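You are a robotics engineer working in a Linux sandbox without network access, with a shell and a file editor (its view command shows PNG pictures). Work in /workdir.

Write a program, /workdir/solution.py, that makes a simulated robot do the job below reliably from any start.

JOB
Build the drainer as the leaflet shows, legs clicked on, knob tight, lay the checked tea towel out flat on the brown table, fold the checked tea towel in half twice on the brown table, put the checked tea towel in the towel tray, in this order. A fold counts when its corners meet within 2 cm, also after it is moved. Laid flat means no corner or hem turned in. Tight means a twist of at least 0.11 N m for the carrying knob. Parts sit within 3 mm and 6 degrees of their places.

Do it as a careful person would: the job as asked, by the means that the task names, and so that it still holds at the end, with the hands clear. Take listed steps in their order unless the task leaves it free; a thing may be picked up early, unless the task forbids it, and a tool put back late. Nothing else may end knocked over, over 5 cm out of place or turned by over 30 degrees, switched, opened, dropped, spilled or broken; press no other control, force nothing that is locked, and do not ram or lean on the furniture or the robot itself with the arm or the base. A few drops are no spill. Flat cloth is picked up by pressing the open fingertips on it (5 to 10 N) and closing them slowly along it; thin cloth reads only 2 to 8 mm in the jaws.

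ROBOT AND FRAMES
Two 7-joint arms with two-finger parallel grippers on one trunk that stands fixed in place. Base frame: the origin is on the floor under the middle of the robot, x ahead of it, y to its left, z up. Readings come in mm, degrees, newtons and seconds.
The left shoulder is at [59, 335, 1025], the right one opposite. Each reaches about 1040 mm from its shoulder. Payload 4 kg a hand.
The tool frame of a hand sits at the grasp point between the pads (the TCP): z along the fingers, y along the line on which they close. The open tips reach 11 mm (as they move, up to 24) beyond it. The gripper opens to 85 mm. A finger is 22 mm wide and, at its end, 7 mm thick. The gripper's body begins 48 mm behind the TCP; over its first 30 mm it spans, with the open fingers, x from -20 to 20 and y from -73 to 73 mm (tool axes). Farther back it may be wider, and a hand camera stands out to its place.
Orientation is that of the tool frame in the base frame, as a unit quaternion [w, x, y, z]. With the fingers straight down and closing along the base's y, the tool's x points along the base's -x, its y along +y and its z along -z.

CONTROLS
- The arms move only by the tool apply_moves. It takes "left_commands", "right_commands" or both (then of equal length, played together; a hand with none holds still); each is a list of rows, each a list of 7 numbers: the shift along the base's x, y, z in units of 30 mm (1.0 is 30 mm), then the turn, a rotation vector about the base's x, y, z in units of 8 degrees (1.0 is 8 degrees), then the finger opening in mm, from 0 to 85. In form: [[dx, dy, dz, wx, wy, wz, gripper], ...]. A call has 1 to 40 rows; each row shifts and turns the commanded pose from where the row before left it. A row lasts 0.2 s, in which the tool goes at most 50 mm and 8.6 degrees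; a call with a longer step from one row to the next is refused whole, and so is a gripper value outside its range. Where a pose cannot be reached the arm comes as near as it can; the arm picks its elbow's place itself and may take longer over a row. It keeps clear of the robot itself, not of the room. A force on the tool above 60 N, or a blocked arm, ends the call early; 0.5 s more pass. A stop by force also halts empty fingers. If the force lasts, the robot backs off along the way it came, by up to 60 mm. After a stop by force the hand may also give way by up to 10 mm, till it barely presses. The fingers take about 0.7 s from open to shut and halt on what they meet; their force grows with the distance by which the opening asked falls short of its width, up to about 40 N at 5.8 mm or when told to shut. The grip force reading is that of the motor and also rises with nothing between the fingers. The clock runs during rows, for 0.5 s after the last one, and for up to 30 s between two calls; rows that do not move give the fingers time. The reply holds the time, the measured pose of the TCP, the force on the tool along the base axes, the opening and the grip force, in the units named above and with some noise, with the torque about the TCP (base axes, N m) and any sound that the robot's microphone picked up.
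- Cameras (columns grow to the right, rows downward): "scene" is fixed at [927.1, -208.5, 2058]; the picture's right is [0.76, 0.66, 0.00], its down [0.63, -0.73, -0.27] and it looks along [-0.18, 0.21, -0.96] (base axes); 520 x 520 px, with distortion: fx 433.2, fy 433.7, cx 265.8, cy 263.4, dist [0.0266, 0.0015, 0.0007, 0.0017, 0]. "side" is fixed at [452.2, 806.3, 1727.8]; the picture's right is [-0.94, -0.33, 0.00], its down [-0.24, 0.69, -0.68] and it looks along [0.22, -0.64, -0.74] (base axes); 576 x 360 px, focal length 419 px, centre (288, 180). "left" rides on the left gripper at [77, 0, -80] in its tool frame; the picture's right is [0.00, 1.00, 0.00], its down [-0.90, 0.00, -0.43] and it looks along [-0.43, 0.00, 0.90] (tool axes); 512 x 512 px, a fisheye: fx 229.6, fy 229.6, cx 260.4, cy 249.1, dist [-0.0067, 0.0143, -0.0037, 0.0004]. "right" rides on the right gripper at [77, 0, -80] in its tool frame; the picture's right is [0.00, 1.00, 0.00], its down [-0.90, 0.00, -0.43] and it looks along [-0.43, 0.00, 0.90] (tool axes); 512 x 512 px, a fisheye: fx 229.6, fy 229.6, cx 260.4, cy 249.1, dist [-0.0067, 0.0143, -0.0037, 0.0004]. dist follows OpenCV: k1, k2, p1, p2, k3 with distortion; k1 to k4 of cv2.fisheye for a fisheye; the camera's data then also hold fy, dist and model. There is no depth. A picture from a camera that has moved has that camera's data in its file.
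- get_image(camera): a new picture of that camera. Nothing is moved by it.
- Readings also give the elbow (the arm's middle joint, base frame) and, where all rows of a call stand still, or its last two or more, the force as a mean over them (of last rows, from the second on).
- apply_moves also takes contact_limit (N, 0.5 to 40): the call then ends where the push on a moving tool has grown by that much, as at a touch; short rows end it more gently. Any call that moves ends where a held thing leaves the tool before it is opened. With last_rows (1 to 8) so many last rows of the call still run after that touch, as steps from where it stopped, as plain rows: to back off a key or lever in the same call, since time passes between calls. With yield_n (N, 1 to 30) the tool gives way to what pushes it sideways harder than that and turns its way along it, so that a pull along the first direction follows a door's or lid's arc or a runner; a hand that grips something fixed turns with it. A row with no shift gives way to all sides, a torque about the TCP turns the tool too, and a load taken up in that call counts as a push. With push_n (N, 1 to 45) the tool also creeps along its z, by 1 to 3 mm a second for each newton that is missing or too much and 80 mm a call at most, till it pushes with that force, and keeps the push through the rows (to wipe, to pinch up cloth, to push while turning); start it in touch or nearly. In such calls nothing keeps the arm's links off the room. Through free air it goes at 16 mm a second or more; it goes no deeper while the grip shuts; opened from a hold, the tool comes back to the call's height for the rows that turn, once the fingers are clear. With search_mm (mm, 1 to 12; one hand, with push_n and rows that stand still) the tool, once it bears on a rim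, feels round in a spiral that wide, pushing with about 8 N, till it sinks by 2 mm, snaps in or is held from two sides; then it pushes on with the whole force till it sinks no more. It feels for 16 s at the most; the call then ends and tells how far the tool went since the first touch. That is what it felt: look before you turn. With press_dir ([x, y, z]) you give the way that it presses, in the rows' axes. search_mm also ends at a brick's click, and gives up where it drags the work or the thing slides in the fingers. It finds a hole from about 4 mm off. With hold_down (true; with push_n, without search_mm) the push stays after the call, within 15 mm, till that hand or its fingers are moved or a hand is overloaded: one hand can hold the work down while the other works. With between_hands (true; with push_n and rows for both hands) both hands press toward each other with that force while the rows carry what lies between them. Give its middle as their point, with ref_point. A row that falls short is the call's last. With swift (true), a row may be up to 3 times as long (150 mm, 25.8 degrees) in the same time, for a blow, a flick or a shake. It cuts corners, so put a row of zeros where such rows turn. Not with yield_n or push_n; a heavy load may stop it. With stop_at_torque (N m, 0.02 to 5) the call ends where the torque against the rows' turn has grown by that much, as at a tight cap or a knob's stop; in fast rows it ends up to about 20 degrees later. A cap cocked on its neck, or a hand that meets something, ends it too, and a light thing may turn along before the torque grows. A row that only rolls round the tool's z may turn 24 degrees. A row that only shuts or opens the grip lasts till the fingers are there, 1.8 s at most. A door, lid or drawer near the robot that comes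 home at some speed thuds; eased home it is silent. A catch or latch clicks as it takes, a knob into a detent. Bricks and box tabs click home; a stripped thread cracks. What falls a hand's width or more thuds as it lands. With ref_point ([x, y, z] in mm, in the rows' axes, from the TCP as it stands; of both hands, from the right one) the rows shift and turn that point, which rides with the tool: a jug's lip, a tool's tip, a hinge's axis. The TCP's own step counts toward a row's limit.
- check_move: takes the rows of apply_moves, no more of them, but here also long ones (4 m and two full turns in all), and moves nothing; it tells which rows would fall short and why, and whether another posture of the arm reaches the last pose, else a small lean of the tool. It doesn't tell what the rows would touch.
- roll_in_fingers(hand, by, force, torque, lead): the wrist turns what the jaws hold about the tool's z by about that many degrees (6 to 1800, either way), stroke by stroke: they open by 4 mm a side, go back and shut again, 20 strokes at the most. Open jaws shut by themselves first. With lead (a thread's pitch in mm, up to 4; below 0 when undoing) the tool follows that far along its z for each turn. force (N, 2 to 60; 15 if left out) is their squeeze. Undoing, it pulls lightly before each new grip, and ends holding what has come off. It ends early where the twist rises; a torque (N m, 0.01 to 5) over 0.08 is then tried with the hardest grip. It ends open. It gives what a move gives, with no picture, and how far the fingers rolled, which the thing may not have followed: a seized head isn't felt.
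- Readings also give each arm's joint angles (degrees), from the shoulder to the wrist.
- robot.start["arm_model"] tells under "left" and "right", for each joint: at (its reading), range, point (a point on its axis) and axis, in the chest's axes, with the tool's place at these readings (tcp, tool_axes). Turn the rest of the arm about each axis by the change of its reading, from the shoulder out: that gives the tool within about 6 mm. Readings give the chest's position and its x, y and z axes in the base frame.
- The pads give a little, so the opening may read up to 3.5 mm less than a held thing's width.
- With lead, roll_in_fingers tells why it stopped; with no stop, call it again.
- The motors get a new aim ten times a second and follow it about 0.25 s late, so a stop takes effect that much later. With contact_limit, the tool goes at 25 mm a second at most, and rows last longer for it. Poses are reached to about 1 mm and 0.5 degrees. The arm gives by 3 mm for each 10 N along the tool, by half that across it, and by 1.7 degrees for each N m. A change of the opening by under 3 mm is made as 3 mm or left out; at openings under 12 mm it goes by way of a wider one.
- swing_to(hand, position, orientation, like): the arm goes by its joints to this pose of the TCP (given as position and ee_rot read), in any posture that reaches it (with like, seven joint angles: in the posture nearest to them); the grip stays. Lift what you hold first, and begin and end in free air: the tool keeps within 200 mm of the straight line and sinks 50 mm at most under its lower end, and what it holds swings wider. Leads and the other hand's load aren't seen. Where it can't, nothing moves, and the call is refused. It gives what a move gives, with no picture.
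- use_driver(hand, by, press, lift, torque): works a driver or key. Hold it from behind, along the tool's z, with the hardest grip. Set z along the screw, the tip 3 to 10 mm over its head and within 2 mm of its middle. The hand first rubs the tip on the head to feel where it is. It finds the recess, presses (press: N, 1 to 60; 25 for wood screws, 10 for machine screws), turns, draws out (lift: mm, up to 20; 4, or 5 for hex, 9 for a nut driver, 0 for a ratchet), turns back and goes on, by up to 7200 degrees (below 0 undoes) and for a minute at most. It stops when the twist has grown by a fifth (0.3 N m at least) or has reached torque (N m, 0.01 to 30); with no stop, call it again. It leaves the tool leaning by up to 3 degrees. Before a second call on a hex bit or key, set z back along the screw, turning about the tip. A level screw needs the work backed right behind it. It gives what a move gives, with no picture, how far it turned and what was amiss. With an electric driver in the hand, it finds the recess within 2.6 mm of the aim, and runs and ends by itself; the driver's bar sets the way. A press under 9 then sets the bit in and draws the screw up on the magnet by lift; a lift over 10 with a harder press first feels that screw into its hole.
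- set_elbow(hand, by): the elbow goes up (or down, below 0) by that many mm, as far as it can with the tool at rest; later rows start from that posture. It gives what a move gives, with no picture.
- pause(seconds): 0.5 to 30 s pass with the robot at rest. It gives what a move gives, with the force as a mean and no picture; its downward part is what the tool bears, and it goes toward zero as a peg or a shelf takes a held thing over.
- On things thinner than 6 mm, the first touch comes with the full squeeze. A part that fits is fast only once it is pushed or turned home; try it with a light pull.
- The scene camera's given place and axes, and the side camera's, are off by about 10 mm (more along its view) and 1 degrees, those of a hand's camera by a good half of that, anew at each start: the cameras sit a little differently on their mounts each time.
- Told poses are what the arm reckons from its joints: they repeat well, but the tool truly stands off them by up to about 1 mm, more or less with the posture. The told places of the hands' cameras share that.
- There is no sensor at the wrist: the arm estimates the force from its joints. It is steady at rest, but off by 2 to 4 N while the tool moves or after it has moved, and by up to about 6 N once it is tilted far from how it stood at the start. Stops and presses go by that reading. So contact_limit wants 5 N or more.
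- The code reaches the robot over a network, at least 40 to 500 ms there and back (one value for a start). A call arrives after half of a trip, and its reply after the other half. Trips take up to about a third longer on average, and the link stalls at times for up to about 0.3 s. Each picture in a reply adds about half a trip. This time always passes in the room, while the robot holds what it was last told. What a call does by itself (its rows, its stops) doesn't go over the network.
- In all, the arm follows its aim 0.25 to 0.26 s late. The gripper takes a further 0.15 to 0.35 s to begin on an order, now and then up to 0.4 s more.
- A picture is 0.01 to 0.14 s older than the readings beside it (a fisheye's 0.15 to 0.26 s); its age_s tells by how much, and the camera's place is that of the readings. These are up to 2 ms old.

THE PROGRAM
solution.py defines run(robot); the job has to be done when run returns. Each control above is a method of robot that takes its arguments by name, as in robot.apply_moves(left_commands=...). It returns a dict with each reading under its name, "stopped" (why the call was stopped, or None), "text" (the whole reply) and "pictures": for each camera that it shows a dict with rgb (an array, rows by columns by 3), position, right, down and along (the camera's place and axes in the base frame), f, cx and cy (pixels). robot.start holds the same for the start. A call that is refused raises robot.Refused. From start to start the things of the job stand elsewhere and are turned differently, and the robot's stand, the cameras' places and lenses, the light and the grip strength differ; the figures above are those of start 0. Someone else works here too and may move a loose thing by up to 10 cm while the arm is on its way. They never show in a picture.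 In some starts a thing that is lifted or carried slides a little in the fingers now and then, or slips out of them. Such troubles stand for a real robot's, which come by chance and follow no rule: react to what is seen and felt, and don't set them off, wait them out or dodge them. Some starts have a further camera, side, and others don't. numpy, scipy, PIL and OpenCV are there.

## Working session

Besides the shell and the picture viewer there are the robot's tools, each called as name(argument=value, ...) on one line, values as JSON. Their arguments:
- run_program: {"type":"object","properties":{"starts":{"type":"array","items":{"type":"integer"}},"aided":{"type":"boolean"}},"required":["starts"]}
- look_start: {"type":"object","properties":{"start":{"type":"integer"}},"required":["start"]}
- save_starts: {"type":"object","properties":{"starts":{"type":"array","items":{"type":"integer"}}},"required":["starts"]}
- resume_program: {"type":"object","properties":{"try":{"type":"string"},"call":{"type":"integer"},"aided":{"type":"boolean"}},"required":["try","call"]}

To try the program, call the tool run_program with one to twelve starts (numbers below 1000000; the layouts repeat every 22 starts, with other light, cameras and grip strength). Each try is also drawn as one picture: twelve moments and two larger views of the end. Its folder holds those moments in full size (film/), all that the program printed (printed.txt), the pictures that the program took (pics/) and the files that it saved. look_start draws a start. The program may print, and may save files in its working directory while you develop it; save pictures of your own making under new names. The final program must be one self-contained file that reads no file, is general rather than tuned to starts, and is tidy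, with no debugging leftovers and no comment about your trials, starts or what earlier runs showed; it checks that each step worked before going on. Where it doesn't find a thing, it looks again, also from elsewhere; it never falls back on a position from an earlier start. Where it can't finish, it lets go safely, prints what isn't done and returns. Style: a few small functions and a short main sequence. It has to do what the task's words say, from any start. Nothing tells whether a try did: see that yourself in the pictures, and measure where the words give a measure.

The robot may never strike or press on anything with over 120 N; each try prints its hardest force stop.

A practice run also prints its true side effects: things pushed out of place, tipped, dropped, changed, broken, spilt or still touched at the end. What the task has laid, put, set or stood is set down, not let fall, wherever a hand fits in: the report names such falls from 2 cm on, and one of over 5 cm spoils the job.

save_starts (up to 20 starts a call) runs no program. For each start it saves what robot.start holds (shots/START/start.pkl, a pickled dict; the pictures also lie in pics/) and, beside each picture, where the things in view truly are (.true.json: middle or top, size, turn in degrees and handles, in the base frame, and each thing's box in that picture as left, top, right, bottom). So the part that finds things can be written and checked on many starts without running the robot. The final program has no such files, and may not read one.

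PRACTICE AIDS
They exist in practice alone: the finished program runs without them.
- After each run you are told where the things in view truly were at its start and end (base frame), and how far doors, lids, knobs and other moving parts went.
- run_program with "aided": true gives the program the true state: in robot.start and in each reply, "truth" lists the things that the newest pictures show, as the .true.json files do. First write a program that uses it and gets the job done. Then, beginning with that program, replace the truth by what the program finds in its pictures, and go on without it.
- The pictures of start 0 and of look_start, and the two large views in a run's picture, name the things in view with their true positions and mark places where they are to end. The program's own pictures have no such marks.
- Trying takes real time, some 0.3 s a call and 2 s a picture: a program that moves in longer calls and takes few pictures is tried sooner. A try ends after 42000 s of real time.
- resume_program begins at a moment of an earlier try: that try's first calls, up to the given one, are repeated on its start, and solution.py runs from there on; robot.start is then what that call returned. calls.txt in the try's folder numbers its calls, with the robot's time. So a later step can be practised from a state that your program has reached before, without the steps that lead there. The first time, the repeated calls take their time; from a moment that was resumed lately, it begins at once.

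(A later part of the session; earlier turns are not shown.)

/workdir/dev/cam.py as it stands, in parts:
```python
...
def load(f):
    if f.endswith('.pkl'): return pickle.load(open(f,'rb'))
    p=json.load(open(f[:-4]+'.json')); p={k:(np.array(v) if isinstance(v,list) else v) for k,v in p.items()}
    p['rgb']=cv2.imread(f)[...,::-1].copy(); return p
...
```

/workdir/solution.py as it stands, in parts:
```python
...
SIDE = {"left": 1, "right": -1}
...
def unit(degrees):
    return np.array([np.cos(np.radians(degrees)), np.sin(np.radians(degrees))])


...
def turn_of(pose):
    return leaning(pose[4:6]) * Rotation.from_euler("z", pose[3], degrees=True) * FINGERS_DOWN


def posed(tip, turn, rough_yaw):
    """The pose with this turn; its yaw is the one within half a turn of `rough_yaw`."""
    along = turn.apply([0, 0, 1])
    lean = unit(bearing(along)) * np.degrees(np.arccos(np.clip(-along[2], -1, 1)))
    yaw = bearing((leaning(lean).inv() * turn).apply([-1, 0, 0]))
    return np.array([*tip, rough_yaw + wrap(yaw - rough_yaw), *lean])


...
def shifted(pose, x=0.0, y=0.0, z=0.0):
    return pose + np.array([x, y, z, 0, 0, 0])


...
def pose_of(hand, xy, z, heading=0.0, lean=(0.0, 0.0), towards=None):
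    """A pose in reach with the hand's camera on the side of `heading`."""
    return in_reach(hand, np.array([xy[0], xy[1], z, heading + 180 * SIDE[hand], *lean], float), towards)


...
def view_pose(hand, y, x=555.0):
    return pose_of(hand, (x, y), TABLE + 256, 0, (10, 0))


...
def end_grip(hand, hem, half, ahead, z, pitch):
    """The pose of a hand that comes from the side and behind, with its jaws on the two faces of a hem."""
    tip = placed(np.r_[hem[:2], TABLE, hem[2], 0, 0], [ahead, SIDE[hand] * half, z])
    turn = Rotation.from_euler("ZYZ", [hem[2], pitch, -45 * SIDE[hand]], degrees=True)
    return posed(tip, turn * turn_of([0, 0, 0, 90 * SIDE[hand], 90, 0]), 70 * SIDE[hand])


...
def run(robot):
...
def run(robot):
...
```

View /workdir/runs/023_start146/film.png

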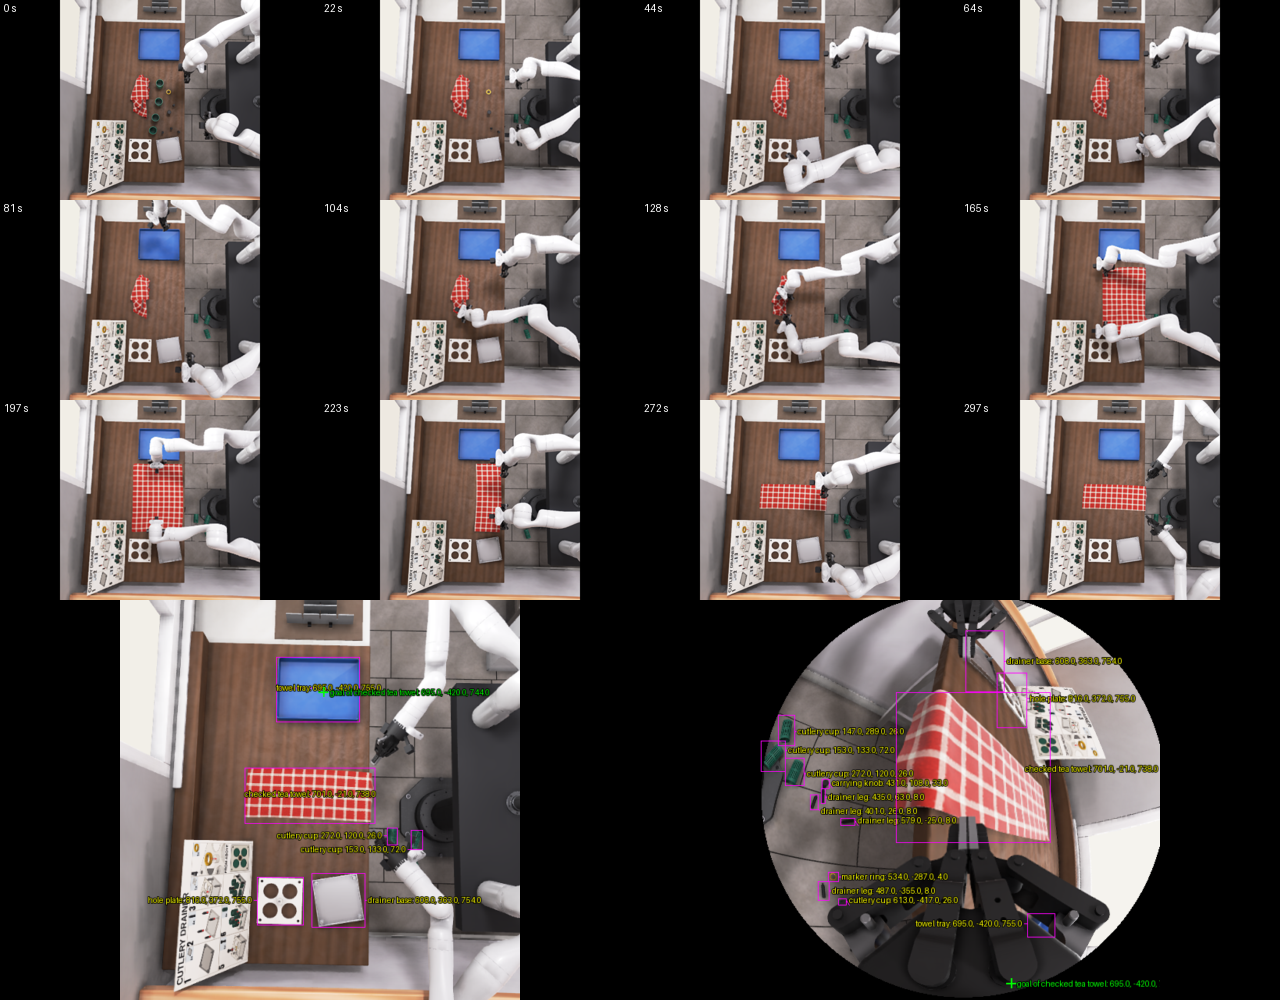

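```bash
cd /workdir && python3 - <<'P'
import cv2, numpy as np
a=cv2.imread('runs/023_start146/pics/197_scene.png'); b=cv2.imread('runs/023_start146/pics/198_side.png')
a=cv2.resize(a,None,fx=1.4,fy=1.4); b=cv2.resize(b,None,fx=728/b.shape[0]*.75,fy=728/b.shape[0]*.75)
b=np.vstack([b,np.zeros((728-b.shape[0],b.shape[1],3),np.uint8)])
cv2.imwrite('v/m.png',np.hstack([a,b]))
P
ls scratch; python3 - <<'P'
import pickle
s=pickle.load(open('/workdir/shots/0/start.pkl','rb')); import json; print(json.dumps(s['arm_model']['left']))
P
```

```text
a.py
a0.pkl
a1.pkl
a1.py
a2.pkl
a2.py
a3.pkl
a3.py
a4.py
a5.py
a6.py
a7.py
c0.py
cal.py
carryhang.pkl
clr.py
col.py
cover01.npz
cover02.npz
cover03.npz
cover04.npz
cover05.npz
cover06.npz
cover07.npz
cover08.npz
cover09.npz
cover10.npz
end.pkl
f1.pkl
f1hang.pkl
f1held_left.pkl
f1held_right.pkl
f1held_side.pkl
f1left.pkl
f1right.pkl
f2.pkl
f2hang.pkl
f2left.pkl
f2right.pkl
f_cloth_021.py
faces.pkl
feat.py
g0.pkl
g1.pkl
h.py
hang100.pkl
hang101.pkl
hang103.pkl
hang123.pkl
hang96.pkl
held.pkl
inhand.py
log.txt
m.py
mounts.pk
o0.pkl
o0_left.pkl
o0_right.pkl
o0left.pkl
o0right.pkl
o1.pkl
o1_left.pkl
o1_right.pkl
o1left.pkl
o1right.pkl
o2_left.pkl
o2_right.pkl
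o2left.pkl
o2right.pkl
o3_left.pkl
o3_right.pkl
ov.py
s0.pkl
s1.pkl
s2.pkl
s3.pkl
s3a.pkl
s4.pkl
s5.pkl
scan.py
show.py
st.py
sv.py
t.py
tc.py
tc2.py
tray.py
truth001.json
truth002.json
truth003.json
truth004.json
truth005.json
truth006.json
truth007.json
truth008.json
truth009.json
truth010.json
truth011.json
truth012.json
truth013.json
truth014.json
truth015.json
truth016.json
truth017.json
truth018.json
truth019.json
truth020.json
truth021.json
truth022.json
truth023.json
truth024.json
truth025.json
truth026.json
truth027.json
truth028.json
truth029.json
truth030.json
truth031.json
truth032.json
truth033.json
truth034.json
truth035.json
truth036.json
truth037.json
truth038.json
truth039.json
truth040.json
truth041.json
truth042.json
truth043.json
truth044.json
truth045.json
truth046.json
truth047.json
truth048.json
truth049.json
truth050.json
truth051.json
truth052.json
truth053.json
truth054.json
truth055.json
truth056.json
truth057.json
truth058.json
truth059.json
truth060.json
truth061.json
truth062.json
truth063.json
truth064.json
truth065.json
truth066.json
truth067.json
truth068.json
truth069.json
truth070.json
truth071.json
truth072.json
truth073.json
truth074.json
truth075.json
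truth076.json
truth077.json
truth078.json
truth079.json
truth080.json
truth081.json
truth082.json
truth083.json
truth084.json
truth085.json
truth086.json
truth087.json
truth088.json
truth089.json
truth090.json
truth091.json
truth092.json
truth093.json
truth094.json
truth095.json
truth096.json
truth097.json
truth098.json
truth099.json
truth100.json
truth101.json
truth102.json
truth103.json
truth104.json
truth105.json
truth106.json
truth107.json
truth108.json
truth109.json
truth110.json
truth111.json
truth112.json
truth113.json
truth114.json
truth115.json
truth116.json
truth117.json
truth118.json
truth119.json
truth120.json
truth121.json
truth122.json
truth123.json
truth124.json
truth125.json
truth126.json
truth127.json
truth128.json
truth129.json
truth130.json
truth131.json
truth132.json
truth133.json
truth134.json
truth135.json
truth136.json
truth137.json
truth138.json
truth139.json
truth140.json
truth141.json
truth142.json
truth143.json
truth144.json
truth145.json
truth146.json
truth147.json
truth148.json
truth149.json
truth150.json
truth151.json
truth152.json
truth153.json
truth154.json
truth155.json
truth156.json
truth157.json
truth158.json
truth159.json
truth160.json
truth161.json
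truth162.json
truth163.json
truth164.json
truth165.json
truth166.json
truth167.json
truth168.json
truth169.json
truth170.json
truth171.json
truth172.json
truth173.json
truth174.json
truth175.json
truth176.json
truth177.json
truth178.json
truth179.json
truth180.json
truth181.json
truth182.json
truth183.json
truth184.json
truth185.json
truth186.json
truth187.json
truth188.json
truth189.json
truth190.json
truth191.json
truth192.json
truth193.json
truth194.json
truth195.json
truth196.json
truth197.json
truth198.json
truth199.json
truth200.json
truth201.json
truth202.json
truth203.json
truth204.json
truth205.json
truth206.json
truth207.json
truth208.json
truth209.json
truth210.json
truth211.json
truth212.json
truth213.json
truth214.json
truth215.json
truth216.json
truth217.json
truth218.json
truth219.json
truth220.json
truth221.json
truth222.json
truth223.json
truth224.json
truth225.json
truth226.json
truth227.json
truth228.json
truth229.json
truth230.json
truth231.json
truth232.json
truth233.json
truth234.json
truth235.json
truth236.json
truth237.json
truth238.json
truth239.json
truth240.json
truth241.json
truth242.json
truth243.json
truth244.json
truth245.json
truth246.json
truth247.json
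truth248.json
truth249.json
truth250.json
truth251.json
truth252.json
truth253.json
truth254.json
truth255.json
truth256.json
truth257.json
truth258.json
truth259.json
truth260.json
truth261.json
truth262.json
truth263.json
truth264.json
truth265.json
truth266.json
truth267.json
truth268.json
truth269.json
truth270.json
truth271.json
truth272.json
truth273.json
truth274.json
truth275.json
truth276.json
truth277.json
truth278.json
truth279.json
truth280.json
truth281.json
truth282.json
truth283.json
truth284.json
truth285.json
truth286.json
truth287.json
truth288.json
truth289.json
truth290.json
truth291.json
truth292.json
truth293.json
truth294.json
truth295.json
truth296.json
truth297.json
truth298.json
truth299.json
truth300.json
truth301.json
truth302.json
truth303.json
truth304.json
truth305.json
truth306.json
truth307.json
truth308.json
truth309.json
truth310.json
truth311.json
truth312.json
truth313.json
truth314.json
truth315.json
truth316.json
truth317.json
truth318.json
truth319.json
truth320.json
truth321.json
truth322.json
truth323.json
truth324.json
truth325.json
truth326.json
truth327.json
truth328.json
truth329.json
truth330.json
truth331.json
truth332.json
truth333.json
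truth334.json
truth335.json
truth336.json
truth337.json
truth338.json
truth339.json
truth340.json
truth341.json
truth342.json
truth343.json
truth344.json
truth345.json
truth346.json
truth347.json
truth348.json
truth349.json
truth350.json
truth351.json
truth352.json
truth353.json
truth354.json
truth355.json
truth356.json
truth357.json
truth358.json
truth359.json
truth360.json
truth361.json
truth362.json
truth363.json
truth364.json
truth365.json
truth366.json
truth367.json
truth368.json
truth369.json
truth370.json
truth371.json
truth372.json
truth373.json
truth374.json
truth375.json
truth376.json
truth377.json
truth378.json
truth379.json
truth380.json
truth381.json
truth382.json
truth383.json
truth384.json
truth385.json
truth386.json
truth387.json
truth388.json
truth389.json
truth390.json
truth391.json
truth392.json
truth393.json
truth394.json
truth395.json
truth396.json
truth397.json
truth398.json
truth399.json
truth400.json
truth401.json
truth402.json
truth403.json
truth404.json
truth405.json
truth406.json
truth407.json
truth408.json
truth409.json
truth410.json
truth411.json
truth412.json
v0.py
v1.py
z.py
z2.py
{"at": [-5.73, 25.3, -34.06, 79.01, 14.02, 79.81, 151.74], "range": [[-175.0, 175.0], [-126.0, 126.0], [-175.0, 175.0], [2.0, 145.0], [-175.0, 175.0], [-117.0, 117.0], [-175.0, 175.0]], "point": [[60.0, 330.0, -128.4], [59.5, 335.3, 0.0], [148.3, 350.7, 190.2], [235.1, 354.1, 381.9], [413.2, 251.5, 346.9], [505.0, 202.0, 328.3], [505.1, 201.6, 160.9]], "axis": [[0.0, 0.0, -1.0], [-0.0998, 0.995, 0.0], [0.4253, 0.0427, 0.9041], [0.4211, 0.8749, -0.2394], [0.8675, -0.4655, -0.1753], [0.4727, 0.8812, -0.0008], [0.001, -0.0015, -1.0]], "slides": [false, false, false, false, false, false, false], "tcp": [505.3, 201.4, 18.8], "tool_axes": [[-1.0, -0.0009, -0.001], [-0.0009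, 1.0, -0.0015], [0.001, -0.0015, -1.0]]}
```

View /workdir/v/m.png

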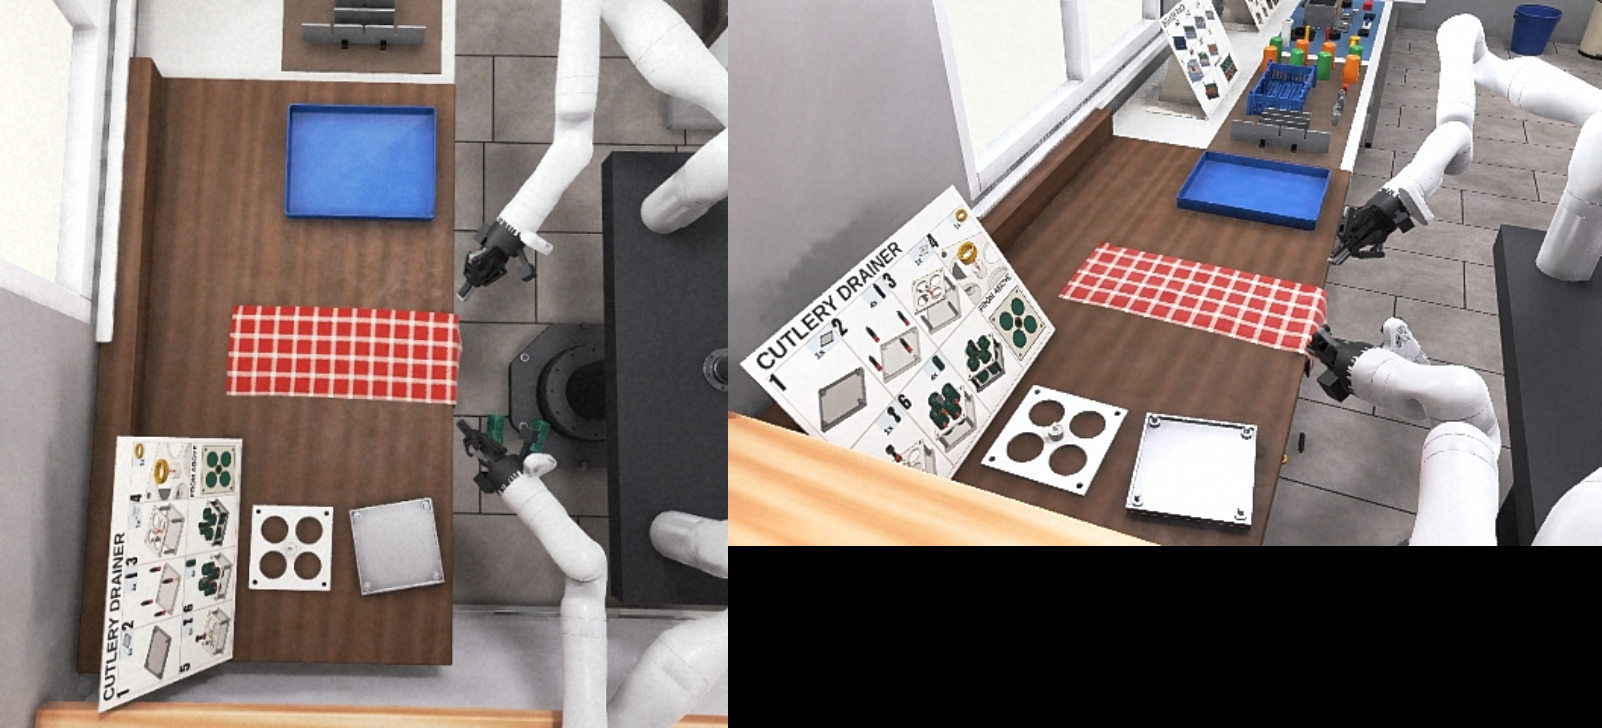

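```bash
cd /workdir && rm -f scratch/truth*.json scratch/cover*.npz && cat > dev/kin.py <<'P'
import pickle, numpy as np
from scipy.spatial.transform import Rotation as Rot
M=pickle.load(open('/workdir/shots/0/start.pkl','rb'))['arm_model']
def fk(h,q):
    m=M[h]; R=np.eye(3); t=np.zeros(3); P=[]; A=[]
    for p,a,q0,qi in zip(m['point'],m['axis'],m['at'],q):
        p=R@p+t; a=R@a; a=a/np.linalg.norm(a); r=Rot.from_rotvec(a*np.radians(qi-q0)).as_matrix()
        P.append(p); A.append(a); R=r@R; t=r@(t-p)+p
    tcp=R@m['tcp']+t; T=R@np.array(m['tool_axes']).T; P=np.array(P); A=np.array(A)
    J=np.vstack([np.cross(A,tcp-P).T/1000,A.T]); z=np.array([0,0,1024.9])
    return tcp+z,T,J,P+z
LIM=np.array([175,126,175,0,175,117,175.]); LO=-LIM.copy(); HI=LIM.copy(); LO[3]=2; HI[3]=145
def step(h,q,p,T,W=np.ones(7),n=4):
    q=np.array(q,float)
    for _ in range(n):
        tcp,R,J,P=fk(h,q); e=np.r_[(p-tcp)/1000,Rot.from_matrix(T@R.T).as_rotvec()]; w=W.copy()
        for _ in range(3):
            Jw=J*w; d=np.degrees(w*(Jw.T@np.linalg.solve(Jw@Jw.T+1e-6*np.eye(6),e)))
            bad=(q+d<LO)|(q+d>HI)
            if not bad.any(): break
            w[bad]=1e-3
        q=np.clip(q+d,LO,HI)
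    return q
P
cat > scratch/k1.py <<'P'
import sys; sys.path[:0]=['/workdir','/workdir/dev']
import solution as S, numpy as np, kin
def follow(h,q,poses,W=np.ones(7),verbose=False):
    for a,b in zip(poses,poses[1:]):
        for s in np.linspace(0,1,25)[1:]:
            p=a+(b-a)*s; R=S.turn_of(p); q=kin.step(h,q,p[:3]-R.apply([0,0,24]),R.as_matrix(),W,2)
        if verbose: print('   ',np.int32(q),np.int32(kin.fk(h,q)[3][3]))
    return q
if __name__=='__main__':
    for W in (np.ones(7),np.array([1,1,1,1,2,2,2.]),np.array([.5,.5,1,1,2,2,2.])):
        print(W)
        a=S.view_pose('right',-165.7); p=S.pose_of('right',(622,-182),749+22,20-45,42*S.unit(20))
        print(np.int32(follow('right',(50,27,46,84,-19,67,-2),[a,S.shifted(p,z=51),p],W)),'true (-19,55,-44,122,-33,-37,14)')
        a=S.view_pose('left',134.3); p=S.pose_of('left',(622,162),749+22,-30-45,25*S.unit(-30))
        print(np.int32(follow('left',(51,28,44,81,-18,68,-7),[a,S.shifted(p,z=51),p],W)),'true (9,41,-3,105,-29,10,91)')
        hem=np.array([487.7,-11,0]); half=62
        for h,q,a,t in (('left',(30,20,56,95,-23,64,30),S.view_pose('left',400,520),(-53,88,-72,139,-22,-35,169)),('right',(48,31,27,72,-10,70,-22),S.view_pose('right',-45.7),(-55,80,-63,138,-4,-25,150))):
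            way=[(half + 90, 40, 190, 60), (half + 80, 0, 70, 45)]
            print(np.int32(follow(h,q,[a]+[S.end_grip(h,hem,*r) for r in way],W)),'true',t, np.int32(kin.fk(h,t)[3][3]))
P
cd scratch; python3 k1.py; sed -n 1,400p ../runs/023_start146/calls.txt | tail -3
```

```text
[1. 1. 1. 1. 1. 1. 1.]
[-20  56 -45 122 -34 -38  15] true (-19,55,-44,122,-33,-37,14)
[  9  42  -3 105 -29   9  90] true (9,41,-3,105,-29,10,91)
[-54  92 -74 139 -27 -36 174] true (-53, 88, -72, 139, -22, -35, 169) [ 305  671 1045]
[-58  89 -72 138 -27 -30 174] true (-55, 80, -63, 138, -4, -25, 150) [ 289 -673 1103]
[1. 1. 1. 1. 2. 2. 2.]
[  36   49   35  124 -140   41   91] true (-19,55,-44,122,-33,-37,14)
[ 29  43  25 106 -74  24 128] true (9,41,-3,105,-29,10,91)
[-18  53 -13 140  53 -56  74] true (-53, 88, -72, 139, -22, -35, 169) [ 305  671 1045]
[-57  87 -70 138 -22 -28 169] true (-55, 80, -63, 138, -4, -25, 150) [ 289 -673 1103]
[0.5 0.5 1.  1.  2.  2.  2. ]
[  37   49   37  124 -140   42   89] true (-19,55,-44,122,-33,-37,14)
[ 35  45  34 106 -79  31 131] true (9,41,-3,105,-29,10,91)
[-49  78 -61 139   1 -30 140] true (-53, 88, -72, 139, -22, -35, 169) [ 305  671 1045]
[-55  81 -64 138  -7 -26 152] true (-55, 80, -63, 138, -4, -25, 150) [ 289 -673 1103]
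166 296.6 s apply_moves
167 296.7 s get_image
168 296.9 s get_image
```

```bash
cd /workdir && cat > dev/fake.py <<'P'
"""kinematic stand-in robot (pseudo-inverse IK like the real one) to catch errors before a real run"""
import pickle, json, numpy as np, copy, kin
from scipy.spatial.transform import Rotation as Rot
def segdist(a,b,c,d):
    s=np.linspace(0,1,12)[:,None]; return np.linalg.norm((a+(b-a)*s)[:,None]-(c+(d-c)*s)[None],axis=2).min()
class Fake:
    class Refused(Exception): pass
    def __init__(s,n,q=None,verbose=False):
        s.start=pickle.load(open(f'/workdir/shots/{n}/start.pkl','rb')); s.start['truth']=json.load(open(f'/workdir/shots/{n}/pics/000_scene.true.json'))['things']
        s.st={k:v for k,v in s.start.items() if k!='pictures'}; s.st['pictures']={}; s.verbose=verbose
        s.q={h:np.array(q[h] if q else s.start[h+'_joint angles'],float) for h in ('left','right')}; s.read(); s.start.update({k:v for k,v in s.st.items() if k!='pictures'}); s.n=0
    def read(s):
        for h,q in s.q.items():
            p,T,J,P=kin.fk(h,q); r=Rot.from_matrix(T).as_quat()
            s.st.update({h+'_position':list(p),h+'_ee_rot':[r[3],*r[:3]],h+'_joint angles':list(q),h+'_elbow':list(P[3]),h+'_finger_force':35})
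    def apply_moves(s,**k):
        st=s.st=copy.deepcopy(s.st); m=3 if k.get('swift') else 1; s.n+=1
        hs=[h for h in s.q if k.get(h+'_commands')]; n=len(k[hs[0]+'_commands']); assert n<=40
        goal={h:kin.fk(h,s.q[h])[:2] for h in hs}; note={}
        def worst(key,v): note[key]=max(note.get(key,-1e9),round(float(v)))
        for i in range(n):
            for h in hs:
                r=np.array(k[h+'_commands'][i]); w=r[3:6]*8; p,T=goal[h]
                pure=np.linalg.norm(r[:3])<1e-6 and np.linalg.norm(np.cross(w,T[:,2]))<0.3
                assert np.linalg.norm(r[:3])*30<=50*m and np.linalg.norm(w)<=max(8.6*m,24*pure) and 0<=r[6]<=85,(h,r)
                q0=s.q[h]
                for _ in range(2):
                    p=p+r[:3]*15; T=Rot.from_rotvec(w/2,degrees=True).as_matrix()@T; s.q[h]=kin.step(h,s.q[h],p,T,n=2)
                goal[h]=p,T; tcp,R,J,P=kin.fk(h,s.q[h]); e=np.linalg.norm(tcp-p); d=np.linalg.norm(P[5]-P[1]); q=s.q[h]
                if e>2: worst(h+' MISS',e)
                if d>722: worst(h+' far',d)
                for j in np.flatnonzero((q<kin.LO+6)|(q>kin.HI-6)): worst(h+' lim%d'%(j+1),abs(q[j]))
                if np.abs(q-q0).max()>25: worst(h+' fast',np.abs(q-q0).max())
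                if h=='left' and P[3][1]>600: worst('left ELBOW y',P[3][1])
                for t in np.linspace(0,1,6):
                    x=P[3]+(P[5]-P[3])*t
                    if x[0]>450 and x[2]<830 or h=='left' and x[0]>470 and x[1]>190 and x[2]<960: worst(h+' LOW',-x[2])
                st[h+'_width']=max(r[6],2)
            L,R=(kin.fk(h,s.q[h]) for h in s.q); d=min(segdist(a,b,c,e) for a,b in ((L[3][3],L[3][5]),(L[3][5],L[3][6])) for c,e in ((R[3][3],R[3][5]),(R[3][5],R[3][6])))
            if d<170: worst('ARMS',-d)
        s.read(); st['time']+=n*.2+.8; st['text']=''; st['stopped']=None
        if note or s.verbose: print('#%d'%s.n,*(f"{h[0]} {np.int32(st[h+'_position']).tolist()} q{np.int32(s.q[h]).tolist()} e{np.int32(st[h+'_elbow']).tolist()}".replace(', ',',') for h in hs),note or '')
        return st
    def pause(s,**k): s.st['time']+=1; return s.st
    def get_image(s,camera): return dict(pictures={camera:s.start['pictures'].get(camera)},truth=[],stopped=None,text='')
    def set_elbow(s,hand,by):
        q=s.q[hand]; p,T,J,P=kin.fk(hand,q); z1=P[3][2]+by
        for _ in range(200):
            P=kin.fk(hand,q); v=np.linalg.svd(P[2])[2][-1]; z=P[3][3][2]
            best=min((kin.step(hand,q+sg*v*2,p,T,n=2) for sg in (1,-1)),key=lambda x:abs(kin.fk(hand,x)[3][3][2]-z1))
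            if abs(kin.fk(hand,best)[3][3][2]-z1)>=abs(z-z1)-.02: break
            q=best
        s.q[hand]=q; s.st=copy.deepcopy(s.st); s.read(); s.st['text']=''; s.st['stopped']=None
        if s.verbose: print('elbow',hand,np.int32(q),np.int32(s.st[hand+'_elbow']))
        return s.st
P
cat > scratch/tc2.py <<'P'
import sys; sys.path[:0]=['/workdir','/workdir/dev']
import solution as S, fake, numpy as np
Y=float(sys.argv[1])
def rect(c,size,h):
    d=S.SPOTS-c; return (np.abs(d@S.unit(h))<size[0]/2)&(np.abs(d@S.unit(h+90))<size[1]/2)
seq=[rect((625,-20),(186,512),0),rect((765,Y),(512,186),3),rect((734,Y),(512,186),0),rect((770,Y),(512,186),2),rect((650,Y),(258,186),2),rect((650,Y),(258,186),2),rect((606,Y),(258,186),0),rect((695,-420),(258,186),0)]
S.cover_seen=lambda *a: seq.pop(0)
S.locate=lambda *a:np.array([695,-420,770,0,0,0.])
S.run(fake.Fake(0,dict(left=(51,28,44,81,-18,68,-7),right=(50,27,46,84,-19,67,-2)),len(sys.argv)>2))
P
cd scratch; python3 tc2.py -16 v
```

```text
#1 l [550,134,1019] q[51,28,43,81,-18,67,-7] e[193,176,1393] r [550,-165,1019] q[49,27,46,84,-19,67,-2] e[191,-184,1397] 
#2 l [616,165,795] q[10,41,-3,104,-29,10,90] e[337,284,1338] r [609,-190,791] q[-20,56,-46,122,-34,-37,16] e[381,-460,1263] {'right MISS': 6, 'right fast': 42}
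#3 l [616,165,773] q[8,44,-5,104,-29,7,91] e[353,289,1324] r [609,-190,769] q[-20,60,-46,121,-31,-40,16] e[396,-464,1238] 
#4 l [574,-10,773] q[52,49,28,99,-65,20,7] e[261,78,1295] r [913,-21,769] q[23,76,13,35,-21,26,55] e[439,-173,1118] 
#5 l [574,-10,843] q[58,44,39,97,-55,30,-3] e[219,80,1323] r [913,-21,839] q[23,71,14,35,-20,32,54] e[428,-176,1156] 
#6 l [515,399,1019] q[31,20,57,95,-23,64,31] e[197,256,1415] {'ARMS': -166}
#7 r [550,-45,1019] q[54,33,38,72,-16,71,-18] e[202,-144,1374] 
#8 r [572,-26,780] q[44,56,28,72,-27,58,-9] e[314,-88,1257] 
#9 r [572,-26,758] q[44,57,27,72,-28,55,-8] e[320,-84,1245] 
#10 r [529,-15,758] q[48,54,28,80,-29,51,-12] e[291,-73,1264] 
#11 r [529,-15,828] q[50,48,31,78,-26,59,-14] e[269,-88,1298] 
#12 r [550,-45,1019] q[54,33,38,72,-16,71,-18] e[202,-144,1374] 
#13 r [541,-15,779] q[48,53,29,77,-28,55,-12] e[292,-79,1270] 
#14 r [541,-15,757] q[47,55,28,78,-29,53,-12] e[299,-75,1258] 
#15 r [529,-15,757] q[48,54,28,80,-29,51,-12] e[292,-73,1264] 
#16 r [529,-15,827] q[49,48,30,78,-26,59,-14] e[270,-89,1298] 
#17 r [550,-45,1019] q[53,33,37,72,-16,71,-18] e[203,-145,1374] 
#18 r [576,-21,779] q[44,56,28,70,-27,59,-10] e[316,-86,1253] 
#19 r [576,-21,757] q[44,58,27,71,-28,56,-10] e[322,-82,1241] 
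#20 r [529,-15,757] q[48,54,28,80,-29,51,-12] e[292,-73,1265] 
#21 r [529,-15,827] q[49,48,30,78,-26,59,-14] e[270,-89,1298] 
#22 r [550,-45,1019] q[53,33,37,72,-16,71,-18] e[203,-145,1374] 
#23 l [471,62,736] q[-45,122,-50,131,38,-53,173] e[303,592,803] r [471,-102,736] q[-55,121,-48,132,39,-44,173] e[257,-634,812] {'left MISS': 47, 'left fast': 69, 'right MISS': 4, 'right fast': 42, 'left lim7': 175, 'left ELBOW y': 674, 'right lim7': 175, 'left lim4': 141, 'right lim4': 140, 'left lim2': 122, 'right lim2': 121}
#24 l [471,62,748] q[-44,121,-51,133,36,-54,174] e[311,590,810] r [471,-102,748] q[-54,119,-49,133,37,-46,174] e[265,-634,820] {'left lim2': 122, 'left lim7': 175, 'right lim2': 120, 'right lim7': 174}
#25 l [496,62,1033] q[-45,38,-81,124,-69,-3,162] e[229,520,1360] r [496,-102,1033] q[-53,36,-80,124,-48,4,145] e[194,-532,1368] {'left lim7': 172, 'right lim7': 172, 'right lim4': 140, 'left lim4': 139}
#26 l [439,66,1153] q[-65,-13,-60,117,-75,60,146] e[8,239,1432] r [439,-97,1152] q[-96,16,-113,118,-43,31,125] e[33,-444,1429] 
#27 l [651,66,896] q[-10,49,-27,85,-39,38,121] e[371,395,1299] r [651,-97,896] q[-17,50,-33,85,-32,38,118] e[368,-431,1292] 
#28 l [531,62,770] q[-31,78,-63,118,-35,-19,149] e[404,553,1115] r [538,-101,770] q[-34,72,-55,114,-30,-3,147] e[383,-563,1159] 
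#29 l [531,62,770] q[-31,78,-63,118,-35,-19,149] e[404,553,1115] r [538,-101,770] q[-34,72,-55,114,-30,-3,147] e[383,-563,1159] 
#30 l [531,62,840] q[-31,64,-63,119,-44,-12,147] e[377,536,1208] r [538,-101,840] q[-34,59,-55,115,-34,4,142] e[352,-541,1240] 
#31 l [515,400,1019] q[-2,15,9,94,-5,60,13] e[172,340,1430] 
#32 r [550,-45,1019] q[42,30,16,71,-3,70,-27] e[223,-188,1385] 
True
#33 l [515,400,1019] q[-2,15,9,94,-5,60,13] e[172,340,1430] 
#34 r [550,-45,1019] q[42,30,16,71,-3,70,-27] e[223,-188,1385] 
#35 r [629,-420,782] q[-2,51,12,76,-12,52,17] e[391,-349,1283] 
#36 r [629,-420,760] q[-2,53,12,77,-12,50,18] e[399,-351,1272] 
#37 r [529,-15,760] q[42,52,15,80,-16,48,-21] e[313,-108,1277] 
#38 r [529,-15,830] q[42,46,16,78,-14,57,-23] e[289,-124,1311] 
#39 r [550,-45,1019] q[45,31,21,71,-6,70,-25] e[218,-178,1384] 
ERROR IndexError('pop from empty list')
t 110.60000000000001
```

```bash
cd /workdir && cat > scratch/k2.py <<'P'
import sys; sys.path[:0]=['/workdir','/workdir/dev']
import solution as S, numpy as np, kin, itertools
from scipy.spatial.transform import Rotation as Rot
def grip(h,phi,cam,x,y,half,z,pitch):
    s=S.SIDE[h]; T=Rot.from_euler('ZYZ',[0,pitch,-phi*s],degrees=True)*S.turn_of([0,0,0,(180+cam*90)*s,90,0])
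    return S.posed([x,y+s*half,740+z],T,(180+cam*90)*s)
def run(h,q,poses,v=False):
    W=dict(miss=0,fast=0,ey=0,m=999); q=np.array(q,float)
    for a,b in zip(poses,poses[1:]):
        n=int(max(np.linalg.norm((b-a)[:3])/22,np.linalg.norm((b-a)[3:])/4))+1
        for s in np.linspace(0,1,n+1)[1:]:
            p=a+(b-a)*s; R=S.turn_of(p); t=p[:3]-R.apply([0,0,24]); q1=kin.step(h,q,t,R.as_matrix(),n=2); W['fast']=max(W['fast'],np.abs(q1-q).max()); q=q1
            F=kin.fk(h,q); W['miss']=max(W['miss'],np.linalg.norm(F[0]-t)); W['ey']=max(W['ey'],F[3][3][1]*S.SIDE[h])
            m=np.minimum(q-kin.LO,kin.HI-q)
            if m.min()<W['m']: W['m']=m.min(); W['j']=m.argmin()+1
        if v: print('    ',np.int32(b),np.int32(q),np.int32(F[3][3]),np.int32(F[3][5]))
    return {k:int(x) for k,x in W.items()},q
def paths(h,phi,cam,y,pg=15):
    g=lambda x,half,z,pitch,y=y: grip(h,phi,cam,x,y,half,z,pitch)
    take=[g(530,100,190,70),g(490,80,70,40),g(462,65,0,pg),g(487,65,4,pg),g(490,65,25,30),g(510,65,110,50),g(510,65,280,50)]
    las=[g(450,65,525,50),g(450,65,400,50),g(495,65,290,55),g(851,65,250,55),g(765,65,250,60),g(655,65,140,75),g(535,65,15,65),g(535,65,85,65)]
    tray=[g(687,65,310,25,-420),g(795,65,300,15,-420),g(792,65,240,15,-420),g(747,65,180,25,-420),g(587,65,20,65,-420),g(587,65,90,65,-420)]
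    return take,las,tray
Q=dict(left=(31,20,57,95,-23,64,31),right=(53,33,37,72,-16,71,-18)); V=dict(left=S.view_pose('left',400,520),right=S.view_pose('right',-45))
if __name__=='__main__':
  for phi,cam,y in itertools.product((15,25,35,45),(1,-1),(-16,-110)):
    out=[]
    for h in S.HANDS:
        take,las,tray=paths(h,phi,cam,y)
        w1,q=run(h,Q[h],[V[h]]+take); w2,_=run(h,q,take[-1:]+las); w3,_=run(h,q,take[-1:]+tray)
        out.append(' | '.join('miss%d f%d ey%d m%d(j%d)'%(w['miss'],w['fast'],w['ey'],w['m'],w['j']) for w in (w1,w2,w3)))
    print(phi,'out' if cam>0 else 'in ',y,' L',out[0],'  R',out[1])
P
cd scratch; time python3 k2.py
```

```text
15 out -16  L miss29 f32 ey254 m0(j4) | miss0 f6 ey81 m18(j6) | miss139 f161 ey0 m0(j4)   R miss178 f63 ey236 m0(j4) | miss0 f6 ey88 m0(j6) | miss0 f3 ey262 m0(j6)
15 out -110  L miss2 f25 ey252 m1(j5) | miss0 f8 ey88 m30(j4) | miss5 f48 ey19 m0(j4)   R miss330 f80 ey584 m0(j4) | miss747 f231 ey742 m0(j4) | miss517 f165 ey720 m0(j4)
15 in  -16  L miss4 f34 ey266 m0(j4) | miss0 f12 ey179 m12(j7) | miss14 f23 ey162 m3(j4)   R miss501 f168 ey643 m0(j4) | miss43 f42 ey422 m4(j7) | miss65 f166 ey708 m0(j7)
15 in  -110  L miss0 f10 ey257 m13(j4) | miss1 f15 ey214 m29(j4) | miss6 f77 ey134 m1(j4)   R miss246 f77 ey510 m0(j4) | miss5 f23 ey441 m7(j7) | miss849 f167 ey738 m0(j7)
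25 out -16  L miss210 f95 ey255 m0(j4) | miss0 f6 ey99 m0(j6) | miss0 f6 ey0 m2(j6)   R miss199 f58 ey394 m0(j4) | miss0 f13 ey480 m22(j4) | miss0 f6 ey734 m20(j4)
25 out -110  L miss35 f18 ey254 m0(j5) | miss0 f7 ey82 m20(j6) | miss0 f6 ey0 m31(j2)   R miss270 f57 ey618 m0(j4) | miss0 f8 ey489 m1(j5) | miss0 f2 ey724 m7(j5)
25 in  -16  L miss446 f118 ey419 m0(j4) | miss0 f7 ey355 m25(j4) | miss0 f11 ey313 m25(j4)   R miss491 f153 ey732 m0(j4) | miss727 f15 ey0 m0(j3) | miss639 f298 ey363 m0(j3)
25 in  -110  L miss12 f38 ey314 m3(j6) | miss0 f10 ey215 m10(j7) | miss0 f6 ey174 m31(j4)   R miss211 f84 ey648 m0(j4) | miss1 f26 ey464 m20(j4) | miss0 f2 ey715 m13(j7)
35 out -16  L miss164 f97 ey446 m0(j4) | miss0 f8 ey461 m0(j5) | miss0 f9 ey405 m0(j5)   R miss426 f213 ey249 m0(j4) | miss0 f6 ey143 m0(j6) | miss97 f5 ey285 m0(j7)
35 out -110  L miss117 f40 ey255 m0(j5) | miss0 f7 ey98 m0(j6) | miss0 f5 ey0 m4(j6)   R miss403 f122 ey656 m0(j4) | miss1 f24 ey623 m18(j4) | miss0 f3 ey739 m17(j4)
35 in  -16  L miss363 f208 ey692 m0(j4) | miss0 f6 ey553 m23(j4) | miss0 f5 ey529 m21(j5)   R miss227 f88 ey584 m0(j4) | miss1 f12 ey500 m21(j4) | miss0 f4 ey710 m0(j7)
35 in  -110  L miss123 f57 ey264 m0(j5) | miss0 f7 ey98 m0(j6) | miss0 f5 ey0 m3(j6)   R miss59 f47 ey698 m0(j4) | miss0 f10 ey571 m18(j7) | miss0 f3 ey710 m0(j7)
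45 out -16  L miss0 f16 ey380 m0(j6) | miss108 f58 ey637 m16(j4) | miss0 f6 ey374 m11(j5)   R miss0 f14 ey362 m0(j4) | miss0 f13 ey427 m20(j4) | miss0 f4 ey578 m19(j4)
45 out -110  L miss7 f39 ey406 m3(j6) | miss0 f7 ey438 m0(j5) | miss0 f6 ey386 m0(j5)   R miss0 f12 ey408 m2(j6) | miss0 f7 ey345 m21(j4) | miss0 f4 ey519 m21(j4)
45 in  -16  L miss412 f236 ey676 m0(j7) | miss0 f9 ey596 m22(j4) | miss0 f5 ey578 m21(j5)   R miss202 f71 ey713 m1(j7) | miss0 f8 ey571 m21(j4) | miss0 f4 ey705 m0(j7)
45 in  -110  L miss216 f42 ey272 m0(j7) | miss0 f7 ey127 m11(j6) | miss0 f5 ey0 m15(j5)   R miss11 f46 ey721 m0(j7) | miss0 f7 ey626 m23(j4) | miss0 f4 ey714 m5(j7)
real	0m3.955s
user	0m4.100s
sys	0m0.043s
```

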